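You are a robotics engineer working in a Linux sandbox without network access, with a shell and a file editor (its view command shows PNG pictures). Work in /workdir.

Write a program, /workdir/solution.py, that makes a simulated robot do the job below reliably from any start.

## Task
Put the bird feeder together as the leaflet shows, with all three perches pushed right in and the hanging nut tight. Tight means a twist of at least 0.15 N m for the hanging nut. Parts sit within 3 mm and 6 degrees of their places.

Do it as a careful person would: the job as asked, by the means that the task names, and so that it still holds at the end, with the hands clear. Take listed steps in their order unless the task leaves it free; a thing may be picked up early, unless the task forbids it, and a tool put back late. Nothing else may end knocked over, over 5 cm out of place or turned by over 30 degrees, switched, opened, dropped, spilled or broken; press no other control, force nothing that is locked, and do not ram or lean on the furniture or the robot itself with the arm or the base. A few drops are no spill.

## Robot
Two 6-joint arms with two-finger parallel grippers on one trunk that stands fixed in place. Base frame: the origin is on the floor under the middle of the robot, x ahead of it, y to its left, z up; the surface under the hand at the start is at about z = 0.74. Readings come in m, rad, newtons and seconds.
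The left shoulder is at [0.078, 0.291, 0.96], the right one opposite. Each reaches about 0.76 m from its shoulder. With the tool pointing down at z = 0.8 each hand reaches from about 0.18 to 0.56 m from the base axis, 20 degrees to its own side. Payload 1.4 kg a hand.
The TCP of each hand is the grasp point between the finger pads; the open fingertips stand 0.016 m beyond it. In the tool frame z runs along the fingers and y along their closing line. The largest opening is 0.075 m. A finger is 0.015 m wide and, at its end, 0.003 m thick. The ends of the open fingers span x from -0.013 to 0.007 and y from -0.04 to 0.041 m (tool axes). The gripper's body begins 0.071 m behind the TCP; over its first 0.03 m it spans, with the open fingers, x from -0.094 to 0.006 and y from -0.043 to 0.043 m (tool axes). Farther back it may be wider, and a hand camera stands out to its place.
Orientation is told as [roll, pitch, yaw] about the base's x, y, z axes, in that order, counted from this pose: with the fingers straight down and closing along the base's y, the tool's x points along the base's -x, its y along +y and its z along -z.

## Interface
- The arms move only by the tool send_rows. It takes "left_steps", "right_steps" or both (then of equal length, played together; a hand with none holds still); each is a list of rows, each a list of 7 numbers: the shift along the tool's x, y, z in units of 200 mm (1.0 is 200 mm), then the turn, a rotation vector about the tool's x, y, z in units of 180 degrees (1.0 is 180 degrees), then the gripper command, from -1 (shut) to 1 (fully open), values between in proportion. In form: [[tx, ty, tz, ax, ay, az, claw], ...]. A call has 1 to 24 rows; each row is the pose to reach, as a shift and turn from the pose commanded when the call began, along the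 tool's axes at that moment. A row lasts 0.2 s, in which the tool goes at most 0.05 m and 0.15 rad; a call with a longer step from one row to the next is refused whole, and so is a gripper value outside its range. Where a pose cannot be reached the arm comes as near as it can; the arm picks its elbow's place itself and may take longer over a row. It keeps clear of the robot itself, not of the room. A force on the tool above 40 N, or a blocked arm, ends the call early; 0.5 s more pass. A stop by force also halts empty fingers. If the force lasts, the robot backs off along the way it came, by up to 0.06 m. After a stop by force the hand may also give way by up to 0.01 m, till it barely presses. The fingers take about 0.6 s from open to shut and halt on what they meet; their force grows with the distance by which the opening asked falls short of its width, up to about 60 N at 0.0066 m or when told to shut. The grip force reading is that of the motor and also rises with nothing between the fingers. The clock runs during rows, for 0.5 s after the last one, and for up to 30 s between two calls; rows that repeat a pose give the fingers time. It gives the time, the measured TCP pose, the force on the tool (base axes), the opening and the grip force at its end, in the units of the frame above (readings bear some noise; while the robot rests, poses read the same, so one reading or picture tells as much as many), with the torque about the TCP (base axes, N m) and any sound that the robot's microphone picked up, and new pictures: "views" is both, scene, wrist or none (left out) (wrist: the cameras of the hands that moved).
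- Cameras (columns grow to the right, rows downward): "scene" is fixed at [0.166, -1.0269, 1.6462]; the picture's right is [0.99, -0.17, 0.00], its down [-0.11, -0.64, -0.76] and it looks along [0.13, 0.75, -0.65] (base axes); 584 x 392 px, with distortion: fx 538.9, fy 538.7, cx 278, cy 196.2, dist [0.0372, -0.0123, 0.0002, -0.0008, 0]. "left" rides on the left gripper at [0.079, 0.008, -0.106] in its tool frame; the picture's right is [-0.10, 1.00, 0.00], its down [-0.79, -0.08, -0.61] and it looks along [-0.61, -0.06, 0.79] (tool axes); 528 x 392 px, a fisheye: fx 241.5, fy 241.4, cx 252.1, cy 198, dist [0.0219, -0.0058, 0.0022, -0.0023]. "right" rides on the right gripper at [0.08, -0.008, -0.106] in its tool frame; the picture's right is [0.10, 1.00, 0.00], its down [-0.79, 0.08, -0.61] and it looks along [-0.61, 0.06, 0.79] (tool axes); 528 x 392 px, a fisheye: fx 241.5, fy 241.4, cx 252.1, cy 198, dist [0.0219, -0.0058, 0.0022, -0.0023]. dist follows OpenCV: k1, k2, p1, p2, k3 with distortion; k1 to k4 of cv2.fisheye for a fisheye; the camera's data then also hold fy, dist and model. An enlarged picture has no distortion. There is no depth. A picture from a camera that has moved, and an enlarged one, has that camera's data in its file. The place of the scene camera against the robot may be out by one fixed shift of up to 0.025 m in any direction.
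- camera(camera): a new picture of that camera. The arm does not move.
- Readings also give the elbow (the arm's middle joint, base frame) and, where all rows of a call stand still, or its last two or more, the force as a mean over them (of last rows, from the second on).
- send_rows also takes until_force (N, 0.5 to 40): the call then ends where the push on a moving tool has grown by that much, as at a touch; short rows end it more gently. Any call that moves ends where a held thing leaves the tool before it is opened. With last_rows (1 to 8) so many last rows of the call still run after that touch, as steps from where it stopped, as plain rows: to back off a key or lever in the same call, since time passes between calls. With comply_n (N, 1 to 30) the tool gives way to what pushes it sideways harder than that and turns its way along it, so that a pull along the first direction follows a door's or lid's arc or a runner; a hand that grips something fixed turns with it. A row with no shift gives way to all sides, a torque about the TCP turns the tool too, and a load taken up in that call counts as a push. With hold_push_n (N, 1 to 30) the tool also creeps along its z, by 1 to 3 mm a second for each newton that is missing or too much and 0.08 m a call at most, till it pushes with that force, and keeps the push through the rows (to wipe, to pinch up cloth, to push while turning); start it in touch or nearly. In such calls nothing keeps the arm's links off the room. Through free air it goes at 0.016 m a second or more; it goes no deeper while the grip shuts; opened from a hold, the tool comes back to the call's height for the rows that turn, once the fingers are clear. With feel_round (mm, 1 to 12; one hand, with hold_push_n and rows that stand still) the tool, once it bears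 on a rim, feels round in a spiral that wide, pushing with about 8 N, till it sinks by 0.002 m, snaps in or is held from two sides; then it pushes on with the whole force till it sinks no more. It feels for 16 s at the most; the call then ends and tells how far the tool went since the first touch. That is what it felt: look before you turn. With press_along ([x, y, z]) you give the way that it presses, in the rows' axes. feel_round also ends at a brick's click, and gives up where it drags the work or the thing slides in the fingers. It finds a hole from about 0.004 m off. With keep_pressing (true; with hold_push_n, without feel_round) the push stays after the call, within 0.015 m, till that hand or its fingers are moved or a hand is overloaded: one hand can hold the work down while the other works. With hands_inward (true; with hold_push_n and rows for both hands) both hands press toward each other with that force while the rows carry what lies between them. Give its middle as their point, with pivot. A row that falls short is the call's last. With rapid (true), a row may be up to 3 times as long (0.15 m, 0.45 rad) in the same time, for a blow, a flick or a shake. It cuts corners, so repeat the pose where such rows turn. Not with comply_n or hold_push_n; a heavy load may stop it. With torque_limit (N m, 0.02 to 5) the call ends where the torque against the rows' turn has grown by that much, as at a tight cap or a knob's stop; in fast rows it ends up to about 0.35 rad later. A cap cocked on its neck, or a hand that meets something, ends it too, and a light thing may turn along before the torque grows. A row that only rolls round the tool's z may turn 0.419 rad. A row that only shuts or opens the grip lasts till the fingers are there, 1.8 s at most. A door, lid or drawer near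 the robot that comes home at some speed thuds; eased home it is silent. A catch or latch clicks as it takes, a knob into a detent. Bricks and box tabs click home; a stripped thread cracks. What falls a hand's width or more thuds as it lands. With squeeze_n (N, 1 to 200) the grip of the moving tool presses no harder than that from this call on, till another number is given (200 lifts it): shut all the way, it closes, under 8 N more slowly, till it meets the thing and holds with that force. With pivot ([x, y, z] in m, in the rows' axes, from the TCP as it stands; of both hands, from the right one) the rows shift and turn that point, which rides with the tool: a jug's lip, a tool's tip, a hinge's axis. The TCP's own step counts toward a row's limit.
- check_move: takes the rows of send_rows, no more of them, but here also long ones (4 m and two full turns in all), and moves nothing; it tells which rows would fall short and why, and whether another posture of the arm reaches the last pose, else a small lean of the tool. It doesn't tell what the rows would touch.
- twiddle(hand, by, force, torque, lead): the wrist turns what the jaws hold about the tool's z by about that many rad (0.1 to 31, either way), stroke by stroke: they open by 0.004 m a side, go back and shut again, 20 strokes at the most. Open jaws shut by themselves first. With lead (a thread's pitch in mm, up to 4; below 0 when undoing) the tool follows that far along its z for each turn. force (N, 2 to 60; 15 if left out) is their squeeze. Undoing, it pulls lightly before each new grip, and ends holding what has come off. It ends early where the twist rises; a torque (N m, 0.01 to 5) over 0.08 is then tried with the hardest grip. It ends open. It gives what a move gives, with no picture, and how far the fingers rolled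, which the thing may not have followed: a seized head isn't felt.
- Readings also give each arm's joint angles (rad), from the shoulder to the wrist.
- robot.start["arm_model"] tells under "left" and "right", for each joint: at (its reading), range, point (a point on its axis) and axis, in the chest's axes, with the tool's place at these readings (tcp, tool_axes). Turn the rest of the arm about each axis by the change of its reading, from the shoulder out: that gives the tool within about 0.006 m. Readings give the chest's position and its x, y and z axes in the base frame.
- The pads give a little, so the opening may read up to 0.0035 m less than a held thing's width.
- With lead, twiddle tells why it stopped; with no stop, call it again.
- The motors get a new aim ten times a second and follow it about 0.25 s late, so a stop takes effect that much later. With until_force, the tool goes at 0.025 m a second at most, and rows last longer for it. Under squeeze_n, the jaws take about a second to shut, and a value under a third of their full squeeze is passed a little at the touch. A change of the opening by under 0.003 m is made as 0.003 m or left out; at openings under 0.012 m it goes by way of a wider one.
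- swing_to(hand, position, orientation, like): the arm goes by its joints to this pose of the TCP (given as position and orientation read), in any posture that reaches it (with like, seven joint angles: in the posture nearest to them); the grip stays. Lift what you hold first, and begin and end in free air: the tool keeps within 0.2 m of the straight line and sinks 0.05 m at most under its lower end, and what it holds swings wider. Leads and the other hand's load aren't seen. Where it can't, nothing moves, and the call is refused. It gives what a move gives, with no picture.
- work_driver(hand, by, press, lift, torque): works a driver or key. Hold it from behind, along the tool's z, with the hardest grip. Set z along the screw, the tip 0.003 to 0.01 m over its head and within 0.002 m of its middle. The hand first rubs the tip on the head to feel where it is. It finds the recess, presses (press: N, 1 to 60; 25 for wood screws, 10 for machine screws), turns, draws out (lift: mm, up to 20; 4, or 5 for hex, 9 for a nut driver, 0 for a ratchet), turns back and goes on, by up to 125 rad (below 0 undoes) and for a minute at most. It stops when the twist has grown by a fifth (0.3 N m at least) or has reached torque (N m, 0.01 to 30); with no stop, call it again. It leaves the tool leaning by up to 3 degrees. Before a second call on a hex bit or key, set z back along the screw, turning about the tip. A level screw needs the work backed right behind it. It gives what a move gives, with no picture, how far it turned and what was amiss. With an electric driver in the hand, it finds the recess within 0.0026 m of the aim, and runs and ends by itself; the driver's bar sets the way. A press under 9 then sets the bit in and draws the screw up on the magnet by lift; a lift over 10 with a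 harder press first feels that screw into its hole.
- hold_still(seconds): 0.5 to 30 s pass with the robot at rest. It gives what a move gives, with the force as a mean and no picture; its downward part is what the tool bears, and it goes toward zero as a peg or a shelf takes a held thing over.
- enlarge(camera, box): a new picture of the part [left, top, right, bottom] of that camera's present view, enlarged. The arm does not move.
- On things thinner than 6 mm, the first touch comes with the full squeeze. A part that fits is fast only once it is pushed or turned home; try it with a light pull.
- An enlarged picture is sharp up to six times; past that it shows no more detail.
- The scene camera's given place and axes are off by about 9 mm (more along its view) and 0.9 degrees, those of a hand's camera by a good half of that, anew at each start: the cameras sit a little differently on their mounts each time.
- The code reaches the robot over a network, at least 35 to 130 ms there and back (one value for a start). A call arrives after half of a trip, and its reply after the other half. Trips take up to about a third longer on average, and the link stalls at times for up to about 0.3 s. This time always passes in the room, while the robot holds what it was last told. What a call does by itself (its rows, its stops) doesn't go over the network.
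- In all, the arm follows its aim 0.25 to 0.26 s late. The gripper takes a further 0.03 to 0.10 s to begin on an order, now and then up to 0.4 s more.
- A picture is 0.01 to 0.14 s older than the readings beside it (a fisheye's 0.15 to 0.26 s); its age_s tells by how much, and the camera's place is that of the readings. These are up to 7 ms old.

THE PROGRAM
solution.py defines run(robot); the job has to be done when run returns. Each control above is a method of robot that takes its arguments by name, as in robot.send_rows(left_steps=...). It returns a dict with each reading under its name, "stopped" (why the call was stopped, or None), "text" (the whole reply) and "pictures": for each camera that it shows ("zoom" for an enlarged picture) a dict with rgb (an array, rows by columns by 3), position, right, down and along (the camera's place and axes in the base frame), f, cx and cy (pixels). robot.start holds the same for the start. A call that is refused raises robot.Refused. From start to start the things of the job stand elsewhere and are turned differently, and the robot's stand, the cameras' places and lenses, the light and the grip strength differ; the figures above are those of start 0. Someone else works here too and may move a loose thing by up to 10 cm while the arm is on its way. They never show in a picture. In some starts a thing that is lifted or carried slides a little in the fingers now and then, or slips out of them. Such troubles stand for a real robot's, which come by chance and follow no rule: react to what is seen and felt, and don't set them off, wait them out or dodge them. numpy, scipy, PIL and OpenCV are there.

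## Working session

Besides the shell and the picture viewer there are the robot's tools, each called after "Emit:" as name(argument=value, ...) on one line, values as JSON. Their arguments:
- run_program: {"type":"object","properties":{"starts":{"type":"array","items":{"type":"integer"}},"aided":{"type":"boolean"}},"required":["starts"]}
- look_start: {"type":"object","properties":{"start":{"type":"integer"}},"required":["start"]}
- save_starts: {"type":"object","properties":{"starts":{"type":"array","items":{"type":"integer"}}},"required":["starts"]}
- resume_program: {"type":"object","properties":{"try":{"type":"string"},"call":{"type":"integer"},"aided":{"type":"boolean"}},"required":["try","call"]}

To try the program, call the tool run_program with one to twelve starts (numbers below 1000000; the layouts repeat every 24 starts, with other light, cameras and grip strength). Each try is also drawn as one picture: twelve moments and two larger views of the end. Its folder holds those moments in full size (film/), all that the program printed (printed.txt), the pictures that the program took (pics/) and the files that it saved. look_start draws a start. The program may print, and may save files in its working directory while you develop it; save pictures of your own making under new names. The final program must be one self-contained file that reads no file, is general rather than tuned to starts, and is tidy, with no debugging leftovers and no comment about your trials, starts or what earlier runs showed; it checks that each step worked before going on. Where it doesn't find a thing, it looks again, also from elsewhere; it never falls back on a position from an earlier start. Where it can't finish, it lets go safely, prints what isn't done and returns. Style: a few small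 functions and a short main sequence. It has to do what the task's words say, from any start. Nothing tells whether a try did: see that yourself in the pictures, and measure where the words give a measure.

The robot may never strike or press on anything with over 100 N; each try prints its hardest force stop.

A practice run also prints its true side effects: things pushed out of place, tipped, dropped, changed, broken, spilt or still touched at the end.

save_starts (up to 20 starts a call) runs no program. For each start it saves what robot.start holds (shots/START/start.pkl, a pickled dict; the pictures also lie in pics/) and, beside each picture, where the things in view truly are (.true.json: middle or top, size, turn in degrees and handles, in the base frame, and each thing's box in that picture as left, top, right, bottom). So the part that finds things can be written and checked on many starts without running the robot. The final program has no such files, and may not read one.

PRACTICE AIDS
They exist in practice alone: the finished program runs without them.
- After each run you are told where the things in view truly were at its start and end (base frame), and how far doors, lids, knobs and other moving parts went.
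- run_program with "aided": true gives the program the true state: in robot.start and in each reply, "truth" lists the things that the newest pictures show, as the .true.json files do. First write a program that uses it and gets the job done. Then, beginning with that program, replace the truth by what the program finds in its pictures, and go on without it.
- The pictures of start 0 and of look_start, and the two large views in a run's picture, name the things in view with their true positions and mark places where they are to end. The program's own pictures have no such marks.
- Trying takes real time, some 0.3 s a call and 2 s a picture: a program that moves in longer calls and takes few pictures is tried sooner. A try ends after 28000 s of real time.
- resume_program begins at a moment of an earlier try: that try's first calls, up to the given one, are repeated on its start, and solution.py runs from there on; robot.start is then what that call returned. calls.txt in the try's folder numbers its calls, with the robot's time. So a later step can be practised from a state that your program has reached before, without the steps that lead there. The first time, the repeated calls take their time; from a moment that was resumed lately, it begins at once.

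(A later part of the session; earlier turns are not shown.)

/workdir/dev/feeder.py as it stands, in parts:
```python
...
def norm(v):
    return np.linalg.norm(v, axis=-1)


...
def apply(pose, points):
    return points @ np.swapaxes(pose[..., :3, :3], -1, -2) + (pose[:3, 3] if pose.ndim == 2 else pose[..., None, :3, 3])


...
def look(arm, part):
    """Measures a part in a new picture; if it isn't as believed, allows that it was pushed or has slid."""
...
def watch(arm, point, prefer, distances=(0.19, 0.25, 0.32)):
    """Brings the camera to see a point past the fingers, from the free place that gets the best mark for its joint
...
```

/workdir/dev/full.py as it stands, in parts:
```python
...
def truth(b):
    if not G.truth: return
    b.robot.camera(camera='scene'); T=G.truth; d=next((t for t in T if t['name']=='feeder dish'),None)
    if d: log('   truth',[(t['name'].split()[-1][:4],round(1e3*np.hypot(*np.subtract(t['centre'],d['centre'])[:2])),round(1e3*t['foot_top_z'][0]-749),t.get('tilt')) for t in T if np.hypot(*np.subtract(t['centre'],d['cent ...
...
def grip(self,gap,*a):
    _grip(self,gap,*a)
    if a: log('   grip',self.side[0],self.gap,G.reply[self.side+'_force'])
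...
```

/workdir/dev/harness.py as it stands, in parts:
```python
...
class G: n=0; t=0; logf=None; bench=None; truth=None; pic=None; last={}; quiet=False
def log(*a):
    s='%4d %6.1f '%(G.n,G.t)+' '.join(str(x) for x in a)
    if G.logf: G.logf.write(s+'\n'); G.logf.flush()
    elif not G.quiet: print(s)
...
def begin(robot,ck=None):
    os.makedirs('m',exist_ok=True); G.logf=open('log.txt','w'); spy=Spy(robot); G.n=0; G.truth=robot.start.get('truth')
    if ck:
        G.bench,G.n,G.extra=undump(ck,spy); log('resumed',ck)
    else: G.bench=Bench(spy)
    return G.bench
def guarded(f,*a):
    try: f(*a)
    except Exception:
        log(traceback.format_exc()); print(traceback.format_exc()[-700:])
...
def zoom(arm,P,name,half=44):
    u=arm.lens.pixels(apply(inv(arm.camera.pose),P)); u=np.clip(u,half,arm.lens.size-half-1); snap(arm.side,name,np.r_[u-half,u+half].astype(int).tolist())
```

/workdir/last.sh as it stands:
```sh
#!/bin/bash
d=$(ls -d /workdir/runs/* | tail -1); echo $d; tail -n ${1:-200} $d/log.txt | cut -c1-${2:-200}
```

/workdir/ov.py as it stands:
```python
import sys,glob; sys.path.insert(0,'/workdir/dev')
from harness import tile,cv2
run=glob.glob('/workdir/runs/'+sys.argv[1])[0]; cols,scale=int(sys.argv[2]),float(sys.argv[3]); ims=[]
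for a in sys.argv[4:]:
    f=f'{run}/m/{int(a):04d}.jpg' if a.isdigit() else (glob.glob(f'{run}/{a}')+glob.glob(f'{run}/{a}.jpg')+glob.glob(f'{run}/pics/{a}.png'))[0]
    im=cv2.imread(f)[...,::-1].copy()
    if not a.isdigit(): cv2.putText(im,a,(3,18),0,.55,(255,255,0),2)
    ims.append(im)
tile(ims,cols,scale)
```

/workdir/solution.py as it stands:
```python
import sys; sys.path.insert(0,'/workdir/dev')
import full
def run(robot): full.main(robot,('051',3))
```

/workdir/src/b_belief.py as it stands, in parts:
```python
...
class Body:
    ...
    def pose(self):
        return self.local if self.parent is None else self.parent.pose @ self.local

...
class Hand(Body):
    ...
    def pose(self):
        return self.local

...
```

View /workdir/pics/m.png

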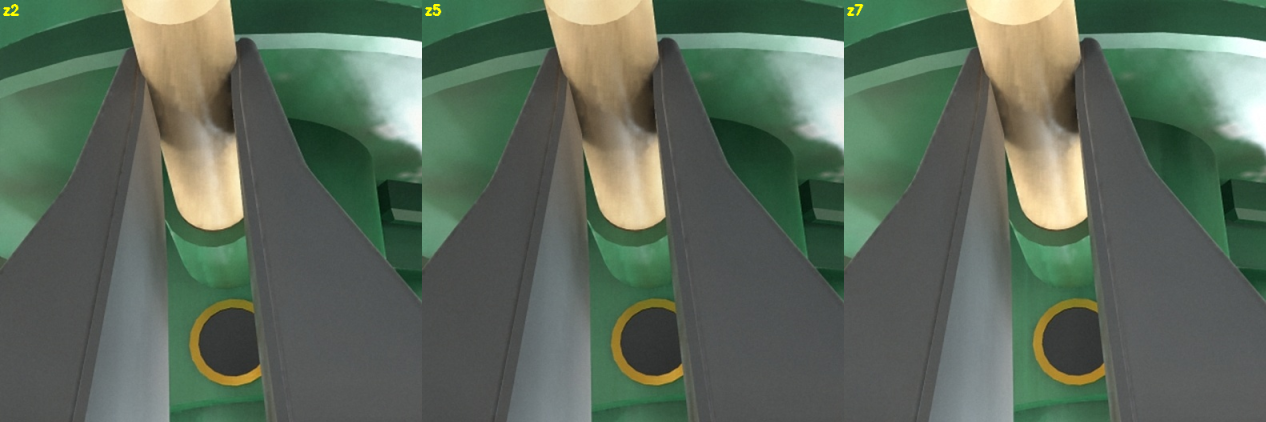

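```bash
cd /workdir && for r in 035 038 039; do echo "=== $r"; sed -n '3,40p' runs/${r}_start9/solution.py | cut -c1-260; grep -v ' see \|glide' runs/${r}_start9/log.txt | cut -c1-200 | tail -22; done; grep -h truth runs/04[6-9]*/log.txt | cut -c1-260 | awk 'NR%6==1' | head -12
```

```text
=== 035
def go(b):
    t,socket=G.extra; arm=b.right; holder=b.left; part,=arm.held; G.moves=False
    S=b.collar.pose@socket; push=-S[:3,2]
    q={a:a.joints for a in b.arms}; base={a:a.aim for a in b.arms}
    tau={arm:arm.linkage.screws(q[arm],part.local[:3,3])[:,:3]@push,holder:-holder.linkage.screws(q[holder],Z*.016)[:,:3]@push}; log(tau.values())
    def press(f,g):
        aims={a:base[a]+x*tau[a]/STIFFNESS for a,x in ((arm,f),(holder,g))}; n=int(max(abs(aims[a]-a.aim).max() for a in aims)/.06)+2
        s=b.send({a:np.linspace(a.aim,aims[a],n+1)[[*range(1,n+1),n]] for a in aims},True)
        log('F',f,arm.force@push,holder.force@push,'h %.1f'%(t.height*1e3),'R',((arm.joints-q[arm])*1e3).round(),'L',((holder.joints-q[holder])*1e3).round(),G.reply['text'][-60:].replace('\n','|')); return s
    for f in (3,8,12,16,19,22,25,28,31,34,37):
        if press(f,f): break
    else:
        for f in (28,18,8): press(f,f)
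    press(1,1); press(-1.5,1); press(-3,1); press(1,1)
def run(robot):
    b=begin(robot,'/workdir/runs/034_start9/ck_backed.pkl'); guarded(go,b)
 196    0.0 resumed /workdir/runs/034_start9/ck_backed.pkl
 196    0.0 dict_values([array([ 0.51, -0.03, -0.07, -0.04, -0.18,  0.  ]), array([ 0.26, -0.12, -0.24, -0.13, -0.07,  0.03])])
 197  342.4 F 3 -2.4050304089095835 3.631176081188762 h 27.7 R [ 2. -1. -4.  9. -6.  4.] L [ 4. -1. -2. -1.  3.  4.] st axes: [[1.0, 0.0, 0.0], [0.0, 1.0, 0.0], [0.0, 0.0, 1.0]]
 198  343.8 F 8 -8.904175951076496 8.879220167746823 h 25.6 R [  5.  -1.  -5.   9. -11.   5.] L [ 4. -0. -4. -2. -1.  5.] st axes: [[1.0, 0.0, 0.0], [0.0, 1.0, 0.0], [0.0, 0.0, 1.0]]
 199  345.2 F 12 -12.262696112481295 12.047903969137817 h 23.9 R [  7.  -1.  -5.   8. -14.   5.] L [ 5.  0. -3. -6. -2.  8.] st axes: [[1.0, 0.0, 0.0], [0.0, 1.0, 0.0], [0.0, 0.0, 1.0]]
 200  346.6 F 16 -15.421678310274228 15.84683341483958 h 22.2 R [  9.  -1.  -6.   8. -17.   6.] L [  7.  -1.  -1. -11.  -4.  10.] st axes: [[1.0, 0.0, 0.0], [0.0, 1.0, 0.0], [0.0, 0.0, 1.0]]
 201  347.8 F 19 -17.184591687097726 18.448098457885582 h 20.8 R [ 11.  -2.  -6.   8. -18.   7.] L [  9.  -1.  -4. -10.  -4.   9.] st axes: [[1.0, 0.0, 0.0], [0.0, 1.0, 0.0], [0.0, 0.0, 1.0]]
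 202  349.5   reply send_rows stopped in row 3 (right hand): the arm was blocked; the commanded pose is now the measured one ['stops so far: 1', 'stopped in row 3 (right hand): the arm was blocked; th
 202  349.5 F 22 -1.2035287493746913 -0.1932746911746658 h 29.8 R [15. -0. -4. 17. 40.  6.] L [ 9.  1. -4. 41. 28. -8.]  arm was blocked; the commanded pose is now the measured one
 203  350.7   reply send_rows None ['stops so far: 1']
 203  350.7 F 1 -1.5816211518333 2.788987158087125 h 29.1 R [ -5.  -1.  -1.   5. -19.   4.] L [ 3.  1. -2. -8. -1. 13.] 0.0, 0.0], [0.0, 1.0, 0.0], [0.0, 0.0, 1.0]]|stops so far: 1
 204  351.9   reply send_rows None ['stops so far: 1']
 204  351.9 F -1.5 0.31982970029985386 3.2264920386269074 h 31.4 R [ -9.  -0.  -2.   7. -16.   6.] L [  3.   1.  -1. -10.  -1.  13.] 0.0, 0.0], [0.0, 1.0, 0.0], [0.0, 0.0, 1.0]]|stops so far: 1
 205  353.1   reply send_rows None ['stops so far: 1']
 205  353.1 F -3 -1.164108945097906 3.228183434605052 h 36.4 R [-15.  -1.   1.   4.  -5.   6.] L [  3.   2.  -2. -10.  -2.  13.] 0], [0.0, 1.0, -0.0001], [0.0, 0.0001, 1.0]]|stops so far: 1
 206  354.6   reply send_rows None ['stops so far: 1']
 206  354.6 F 1 -1.5569215998844403 3.278716083800967 h 29.2 R [ -9.  -2.   1.   3. -28.   7.] L [  3.   2.  -2. -10.  -2.  13.] 0.0, 0.0], [0.0, 1.0, 0.0], [0.0, 0.0, 1.0]]|stops so far: 1
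=== 038
from t_push import pushers
def truth(b):
    for cam in ('scene','right'):
        b.robot.camera(camera=cam)
        T={}
        for t in G.truth if isinstance(G.truth,list) else G.truth['things']: T.setdefault(t['name'],[]).append(t)
        if 'feeder dish' in T and 'perch' in T:
            d=array(T['feeder dish'][0]['centre']); p=min(T['perch'],key=lambda t:norm(array(t['centre'])-d))
            log('   truth',cam,d*1e3,array(p['centre'])*1e3,'tip r %.1f'%(norm((p['centre']-d)[:2])*1e3-37),p['tilt'],p['foot_top_z'],T.get('port collar',[{}])[0].get('centre'))
            return
def go(b):
    arm=b.right; holder=b.left; G.moves=False; p=[p for p in b.perches if p.parent][0]
    socket=min(SOCKETS,key=lambda s:norm(s[:3,2]-p.local[:3,2])); S=b.collar.pose@socket; push=-S[:3,2]
    arm.grip(.024); park(arm)
    for a,part,way in ((holder,b.collar,-push),(arm,p,push)):
        if a is holder: P=pushers(a,apply(S,Z*-.028),way,(0,10,-10),range(0,360,15),[0],None,.014)
        else: P=pushers(a,apply(p.pose,Z*.058),push,(0,),(0,180,15,-15,165,195),[.012,.024],p,0,.008)
        P=inv(part.pose)@P
        watch_near(a,part.middle,part.pose@P); look(a,b.dish); look(a,b.collar); look(a,p)
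        a.travel(LIFT@shift(way,-.025)@part.pose@P); look(a,b.collar); look(a,p)
        if a is holder:
            a.settle(shift(way,-.012)@part.pose@P,1.5*MM); look(a,b.collar)
            a.settle(shift(way,-.004)@part.pose@P,1*MM,Z*.016,way); a.glide(shift(way,-.001)@part.pose@P,.2)
        else:
            a.settle(shift(Z,.02)@part.pose@P,1.5*MM); look(a,p); a.settle(part.pose@P,1*MM); a.grip(0,60); log(a.gap)
    mark('pinched'); scene(b.collar.middle,.25,'s0')
    q={a:a.joints for a in b.arms}; base={a:a.aim for a in b.arms}
    tau={arm:arm.linkage.screws(q[arm],Z*.008)[:,:3]@push,holder:-holder.linkage.screws(q[holder],Z*.016)[:,:3]@push}; log(tau.values())
    def press(f,g):
        aims={a:base[a]+x*tau[a]/STIFFNESS for a,x in ((arm,f),(holder,g))}; n=int(max(abs(aims[a]-a.aim).max() for a in aims)/.04)+2
        s=b.send({a:np.linspace(a.aim,aims[a],n+1)[[*range(1,n+1),n]] for a in aims},True)
        log('F',f,arm.force@push,holder.force@push,'R',((arm.joints-q[arm])*1e3).round(),'L',((holder.joints-q[holder])*1e3).round()); truth(b); return s
    truth(b)
    for f in (3,10,16,20,24,28,32,36,24,12,3,0):
        if press(f,f): break
        if f==22: scene(b.collar.middle,.25,'s1')
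    press(-2,1); press(-4,1)
def run(robot):
 223    0.0 resumed /workdir/runs/036_start9/ck_perch1.pkl
 225  373.7 left mark 0.38 mm/N 1.86 [ 0.27 -0.1  -0.18 -0.06  0.    0.02] z [ 0.21 -0.88 -0.42] x [-0.79 -0.41  0.45]
 225  373.7 left mark 0.60 mm/N 1.94 [ 0.27 -0.1  -0.18 -0.07  0.    0.02] z [ 0.21 -0.88 -0.42] x [-0.91 -0.33  0.23]
 225  373.7 left mark 0.59 mm/N 2.01 [ 0.27 -0.1  -0.19 -0.07 -0.01  0.02] z [ 0.2  -0.84 -0.5 ] x [-0.6  -0.51  0.61]
 239  390.1 Traceback (most recent call last):
  File "/workdir/dev/harness.py", line 83, in guarded
    try: f(*a)
         ~^^^^
  File "solution.py", line 19, in go
    else: P=pushers(a,apply(p.pose,Z*.058),push,(0,),(0,180,15,-15,165,195),[.012,.024],p,0,.008)
            ~~~~~~~^^^^^^^^^^^^^^^^^^^^^^^^^^^^^^^^^^^^^^^^^^^^^^^^^^^^^^^^^^^^^^^^^^^^^^^^^^^^^^
  File "/workdir/t_push.py", line 11, in pushers
    return P[i[0]]
             ~^^^
IndexError: index 0 is out of bounds for axis 0 with size 0

=== 039
from t_push import pushers
def truth(b):
    for cam in ('scene','right'):
        b.robot.camera(camera=cam)
        T={}
        for t in G.truth if isinstance(G.truth,list) else G.truth['things']: T.setdefault(t['name'],[]).append(t)
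        if 'feeder dish' in T and 'perch' in T:
            d=array(T['feeder dish'][0]['centre']); p=min(T['perch'],key=lambda t:norm(array(t['centre'])-d))
            log('   truth',cam,d*1e3,array(p['centre'])*1e3,'tip r %.1f'%(norm((p['centre']-d)[:2])*1e3-37),p['tilt'],p['foot_top_z'],T.get('port collar',[{}])[0].get('centre'))
            return
def go(b):
    arm=b.right; holder=b.left; G.moves=False; p=[p for p in b.perches if p.parent][0]
    socket=min(SOCKETS,key=lambda s:norm(s[:3,2]-p.local[:3,2])); S=b.collar.pose@socket; push=-S[:3,2]
    arm.grip(.024); park(arm)
    for a,part,way in ((arm,p,push),(holder,b.collar,-push)):
        if a is holder: P=pushers(a,apply(S,Z*-.028),way,(0,10,-10),range(0,360,15),[0],None,.014)
        else: P=pushers(a,apply(p.pose,Z*.058),push,(0,),(0,180,15,-15,165,195,30,-30,150,210),[.012,.024],p,0,.008)
        P=inv(part.pose)@P
        watch_near(a,part.middle,part.pose@P); look(a,b.dish); look(a,b.collar); look(a,p)
        a.travel(LIFT@shift(way,-.025)@part.pose@P); look(a,b.collar); look(a,p)
        if a is holder:
            a.settle(shift(way,-.012)@part.pose@P,1.5*MM); look(a,b.collar)
            a.settle(shift(way,-.004)@part.pose@P,1*MM,Z*.016,way); a.glide(shift(way,-.001)@part.pose@P,.2)
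        else:
            a.settle(shift(Z,.02)@part.pose@P,1.5*MM); look(a,p); a.settle(part.pose@P,1*MM); a.grip(0,60); log(a.gap)
    mark('pinched'); scene(b.collar.middle,.25,'s0')
    q={a:a.joints for a in b.arms}; base={a:a.aim for a in b.arms}
    tau={arm:arm.linkage.screws(q[arm],Z*.008)[:,:3]@push,holder:-holder.linkage.screws(q[holder],Z*.016)[:,:3]@push}; log(tau.values())
    def press(f,g):
        aims={a:base[a]+x*tau[a]/STIFFNESS for a,x in ((arm,f),(holder,g))}; n=int(max(abs(aims[a]-a.aim).max() for a in aims)/.04)+2
        s=b.send({a:np.linspace(a.aim,aims[a],n+1)[[*range(1,n+1),n]] for a in aims},True)
        log('F',f,arm.force@push,holder.force@push,'R',((arm.joints-q[arm])*1e3).round(),'L',((holder.joints-q[holder])*1e3).round()); truth(b); return s
    truth(b)
    for f in (3,10,16,20,24,28,32,36,24,12,3,0):
        if press(f,f): break
        if f==22: scene(b.collar.middle,.25,'s1')
    press(-2,1); press(-4,1)
def run(robot):
 267  419.5    truth scene [479.  41. 840.] [488. -25. 786.] tip r 29.6 91 [0.777, 0.794] [0.486, 0.046, 0.792]
 268  421.1 F 10 -8.49905363651744 12.244424395583561 R [  7.   3.   7.   1. -20.  -2.] L [  8.   0.   2.  -9. -14.  11.]
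 269  421.1    truth scene [479.  41. 840.] [488. -25. 786.] tip r 29.6 91 [0.777, 0.794] [0.486, 0.046, 0.792]
 270  422.6 F 16 -13.557447767198349 17.639268009936455 R [ 11.  -2.  16.  -2. -22.   1.] L [ 11.   1.   3. -16. -21.  24.]
 271  422.6    truth scene [479.  41. 840.] [488. -25. 786.] tip r 29.6 91 [0.777, 0.794] [0.486, 0.046, 0.792]
 272  423.9 F 20 -16.966873888347205 22.35087176803597 R [ 13.  -1.  15.   0. -24.   2.] L [ 12.   0.   4. -17. -27.  34.]
 273  423.9    truth scene [479.  41. 840.] [488. -25. 786.] tip r 29.6 91 [0.778, 0.794] [0.486, 0.046, 0.792]
 274  425.2 F 24 -20.304393491080347 26.89282912918347 R [ 15.   6.   2.  14. -26.   1.] L [ 13.   1.   2. -21. -34.  40.]
 275  425.2    truth scene [479.  41. 840.] [488. -26. 786.] tip r 30.6 91 [0.778, 0.794] [0.486, 0.046, 0.792]
 276  426.5 F 28 -24.592134252965646 27.952418664712543 R [ 18.   0.  15.   4. -29.   6.] L [ 14.   1.   2. -25. -37.  46.]
 277  426.5    truth scene [479.  41. 840.] [488. -26. 786.] tip r 30.6 92 [0.777, 0.794] [0.486, 0.046, 0.792]
 278  427.9 F 32 -30.20665560103123 32.70011114522227 R [ 20.  -3.  20.   2. -32.   9.] L [ 15.   1.   0. -25. -39.  46.]
 279  427.9    truth scene [479.  41. 840.] [488. -26. 786.] tip r 30.6 92 [0.777, 0.794] [0.486, 0.046, 0.792]
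 280  429.1   reply send_rows stopped in row 3 (right hand): the arm was blocked (hand on something outside); the commanded pose is now the measured one ['stops so far: 1', 'stopped in row 3 (right ha
 280  429.1 F 36 -2.3726984337636314 3.1996271057157815 R [ 9. -7. 14.  4. -1. 10.] L [  7.  -1.   3. -10. -42.  38.]
 281  429.1    truth scene [479.  41. 840.] [488. -26. 786.] tip r 30.6 91 [0.778, 0.794] [0.486, 0.046, 0.792]
 282  430.6   reply send_rows None ['stops so far: 1']
 282  430.6 F -2 0.6078112945762704 3.4100263185754875 R [-2.  1.  4.  2. -7.  7.] L [  6.   3.   2. -15. -20.  22.]
 283  430.6    truth scene [479.  41. 840.] [488. -26. 786.] tip r 30.6 91 [0.777, 0.794] [0.487, 0.046, 0.792]
 284  431.9   reply send_rows None ['stops so far: 1']
 284  431.9 F -4 1.0613976597072678 2.205095226916727 R [-4.  5. -3.  6. -9.  4.] L [  6.   3.   2. -15. -19.  22.]
 285  431.9    truth scene [479.  41. 840.] [488. -26. 786.] tip r 30.6 92 [0.777, 0.794] [0.487, 0.046, 0.792]
 523  840.0    truth [(' nut', [0.276, -0.011, 0.956], -177.0, 1, [0.934, 0.978]), ('dish', [0.275, -0.011, 0.84], 163.0, 0, [0.749, 0.931])] [{}]
 538  852.5    truth [(' nut', [0.275, -0.011, 0.949], -176.0, 0, [0.927, 0.971]), ('dish', [0.275, -0.011, 0.84], 163.0, 0, [0.749, 0.931])]
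 584  928.4    truth [(' nut', [0.275, -0.011, 0.948], 134.0, 0, [0.926, 0.969]), ('dish', [0.275, -0.011, 0.84], 162.0, 0, [0.749, 0.931])]
 620  997.2    truth [(' nut', [0.275, -0.011, 0.946], -47.0, 0, [0.925, 0.968]), ('dish', [0.275, -0.011, 0.84], 162.0, 0, [0.749, 0.931])]
 656 1066.3    truth [(' nut', [0.275, -0.012, 0.945], 131.0, 0, [0.923, 0.966]), ('dish', [0.275, -0.012, 0.84], 161.0, 0, [0.749, 0.931])]
 691 1135.9    truth [(' nut', [0.275, -0.012, 0.943], -51.0, 0, [0.922, 0.965]), ('dish', [0.275, -0.012, 0.84], 161.0, 0, [0.749, 0.931])]
 706 1159.2    truth [(' nut', [0.275, -0.012, 0.943], -111.0, 0, [0.922, 0.965]), ('dish', [0.275, -0.012, 0.84], 161.0, 0, [0.749, 0.931])]
 718 1170.8    truth [(' nut', [0.274, -0.012, 0.943], -172.0, 0, [0.922, 0.965]), ('dish', [0.274, -0.012, 0.84], 161.0, 0, [0.749, 0.931])]
 730 1182.3    truth [(' nut', [0.271, -0.011, 0.943], 130.0, 0, [0.921, 0.965]), ('dish', [0.271, -0.011, 0.84], 140.0, 0, [0.749, 0.931])]
```

```bash
cd /workdir && cat > solution.py <<'E'
import sys; sys.path.insert(0,'/workdir/dev')
import full
from harness import *
def job(b):
    p=next(p for p in b.perches if p.parent is b.collar); arm=b.right; arm.grip(0)
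    P=apply(p.pose,Z*.02); F.watch(arm,P,lambda j,w,d:-3*abs(w@p.pose[:3,2])-.5*abs(w[:,2]-.5)-4*d-.05*norm(j-arm.joints),(0.16,0.19))
    look(arm,b.collar); look(arm,p); P=apply(p.pose,Z*.02)
    for k,s in enumerate((0,10,30,30,30,30)):
        if s: b.robot.hold_still(seconds=s)
        zoom(arm,P,'z%d'%k,30); log([(t['name'],t['centre'],t.get('tilt'),t.get('box')) for t in G.truth if t['name'] in('perch','port collar')])
    log(G.truth[0])
def run(robot):
    b=begin(robot,'/workdir/runs/051_start10/ck_s3.pkl'); guarded(job,b)
E
```

```text
(no output)
```

Emit:
resume_program(try="051_start10", call=191, aided=true)

```text
start 10: the program ran to its end; ended at 412 s after 16 calls; force stops 0; side effects: none; picture: runs/055_start10/film.png
truly, at the start (base frame, m): feeder dish middle [0.296, -0.017, 0.84], turned -62.0 degrees; seed cone middle [0.309, 0.268, 0.762], turned -158.0 degrees; port collar middle [0.485, 0.246, 0.778], turned -96.0 degrees; perch middle [0.325, -0.212, 0.763], turned -90.0 degrees; perch middle [0.325, -0.272, 0.763], turned -90.0 degrees; perch middle [0.325, -0.332, 0.763], turned -90.0 degrees; seed tube middle [0.472, 0.077, 0.791], turned 94.0 degrees; feeder roof middle [0.468, -0.202, 0.765], turned -17.0 degrees; hanging nut middle [0.437, -0.437, 0.758], turned 173.0 degrees; bird feeder parts board middle [0.395, -0.042, 0.751], turned -90.0 degrees
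truly, at the end (base frame, m): feeder dish middle [0.296, -0.016, 0.84], turned -63.0 degrees; port collar middle [0.296, -0.007, 0.792], turned 177.0 degrees; perch middle [0.325, -0.212, 0.763], turned -90.0 degrees; perch middle [0.325, -0.272, 0.763], turned -90.0 degrees; perch middle [0.352, -0.052, 0.785], turned 57.0 degrees; seed tube middle [0.472, 0.077, 0.791], turned 94.0 degrees; feeder roof middle [0.468, -0.202, 0.765], turned -17.0 degrees; hanging nut middle [0.436, -0.437, 0.758], turned 173.0 degrees; bird feeder parts board middle [0.395, -0.042, 0.751], turned -90.0 degrees; bird feeder leaflet middle [0.704, 0.001, 0.873], turned -86.0 degrees
```

```bash
cd /workdir && ./last.sh 12 330; python3 ov.py '055*' 3 0.8 z0 z1 z2 z3 z4 z5
```

```text
/workdir/runs/055_start10
 191    0.0 resumed /workdir/runs/051_start10/ck_s3.pkl
 195  277.1 see R collar ok agree 0.71 chi 2.3 size 200 [0.1 1.6 0.9 0.  0.1 0. ] 0.5s
 196  277.1 see R perch ok agree 0.94 chi 1.9 size 200 [ 0.1  0.2 -0.3  0.3  0.6  0.2] 0.2s
 197  277.1 [('port collar', [0.296, -0.007, 0.792], 0, None), ('perch', [0.325, -0.212, 0.763], 90, None), ('perch', [0.325, -0.272, 0.763], 90, None), ('perch', [0.352, -0.052, 0.785], 94, None)]
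 199  289.0 [('port collar', [0.296, -0.007, 0.792], 0, None), ('perch', [0.325, -0.212, 0.763], 90, None), ('perch', [0.325, -0.272, 0.763], 90, None), ('perch', [0.352, -0.052, 0.785], 94, None)]
 201  319.8 [('port collar', [0.296, -0.007, 0.792], 0, None), ('perch', [0.325, -0.212, 0.763], 90, None), ('perch', [0.325, -0.272, 0.763], 90, None), ('perch', [0.352, -0.052, 0.785], 94, None)]
 203  350.6 [('port collar', [0.296, -0.007, 0.792], 0, None), ('perch', [0.325, -0.212, 0.763], 90, None), ('perch', [0.325, -0.272, 0.763], 90, None), ('perch', [0.352, -0.052, 0.785], 94, None)]
 205  381.3 [('port collar', [0.296, -0.007, 0.792], 0, None), ('perch', [0.325, -0.212, 0.763], 90, None), ('perch', [0.325, -0.272, 0.763], 90, None), ('perch', [0.352, -0.052, 0.785], 94, None)]
 207  412.1 [('port collar', [0.296, -0.007, 0.792], 0, None), ('perch', [0.325, -0.212, 0.763], 90, None), ('perch', [0.325, -0.272, 0.763], 90, None), ('perch', [0.352, -0.052, 0.785], 94, None)]
 207  412.1 {'name': 'feeder dish', 'centre': [0.296, -0.016, 0.84], 'size': [0.146, 0.146, 0.182], 'yaw': -63.0, 'tilt': 0, 'foot_top_z': [0.749, 0.931]}
```

View /workdir/pics/m.png

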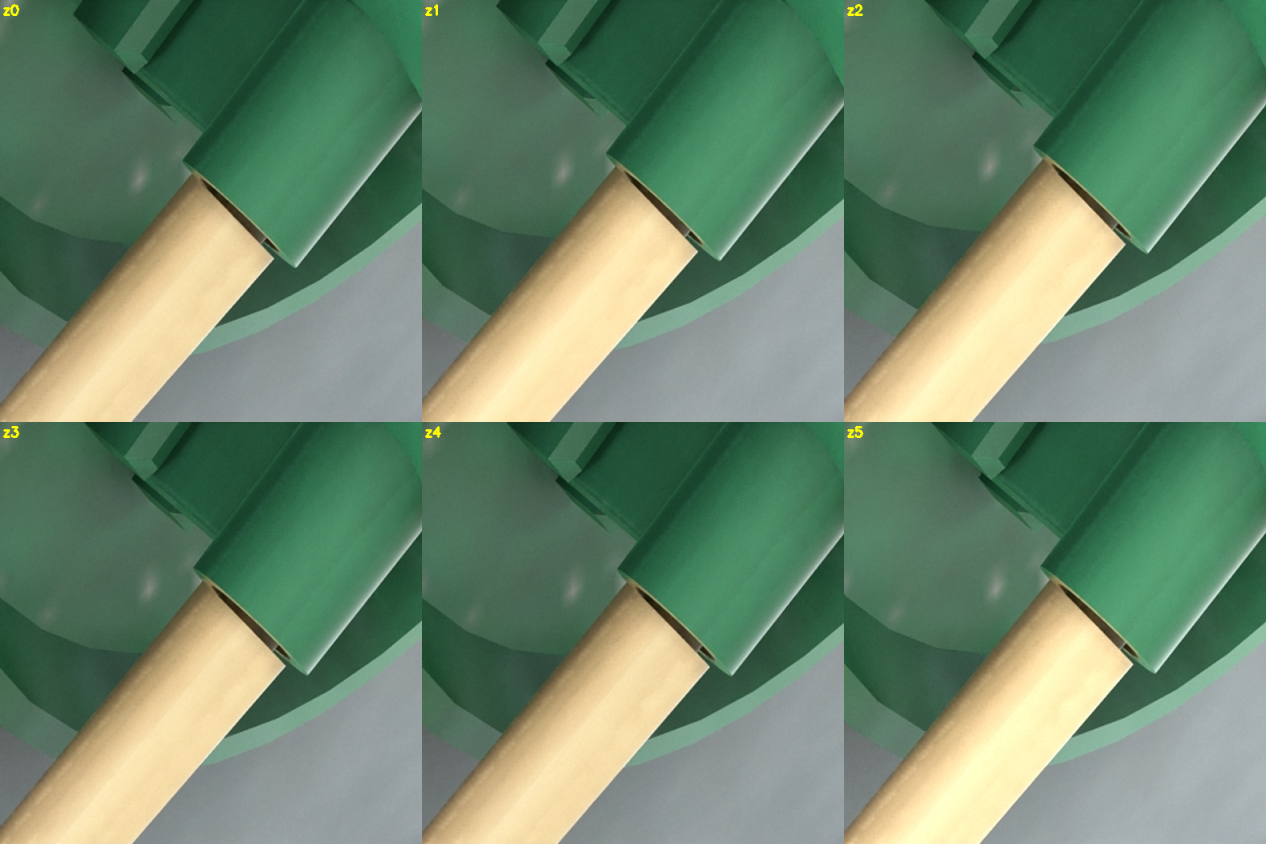

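```bash
cd /workdir && cat > /tmp/m.py <<'E'
import cv2,numpy as np
ims=[cv2.imread(f'runs/055_start10/z{k}.jpg') for k in range(6)]
def reg(a,b,box):
    x0,y0,x1,y1=box; f=lambda i:cv2.GaussianBlur(np.log(i.astype(np.float32)+20)@np.float32([0,-1,1.3]),(0,0),1.5)
    W=np.float32([[1,0,x0],[0,1,y0]]); _,W=cv2.findTransformECC(f(a)[y0:y1,x0:x1],f(b),W,cv2.MOTION_TRANSLATION,(3,200,1e-7),None,1); return W[:,2]-[x0,y0]
print(ims[0].shape)
for k in range(1,6):
    prev=ims[1]
    print(k,reg(prev,ims[k],(315,290,350,345)).round(2),reg(prev,ims[k],(350,300,400,345)).round(2))
cv2.imwrite('pics/m.png',np.hstack([cv2.resize(ims[k][180:360,210:400],None,fx=2.6,fy=2.6,interpolation=cv2.INTER_CUBIC) for k in (0,2,5)]))
E
python3 /tmp/m.py; grep -h 'truth' runs/04[3-9]*/printed.txt | head -3; tail -3 runs/054_start10/printed.txt
```

```text
(528, 528, 3)
1 [0. 0.] [0. 0.]
2 [ 7.12 -9.08] [ 7.08 -9.03]
3 [12.08 -9.47] [11.98 -9.53]
4 [14.81 -8.32] [14.56 -8.5 ]
5 [ 16.71 -11.64] [ 16.47 -11.75]
874 trouble with the nut: the nut does not get tight
997 trouble with the nut: the nut does not get tight
1109 trouble with the nut: the nut does not get tight
```

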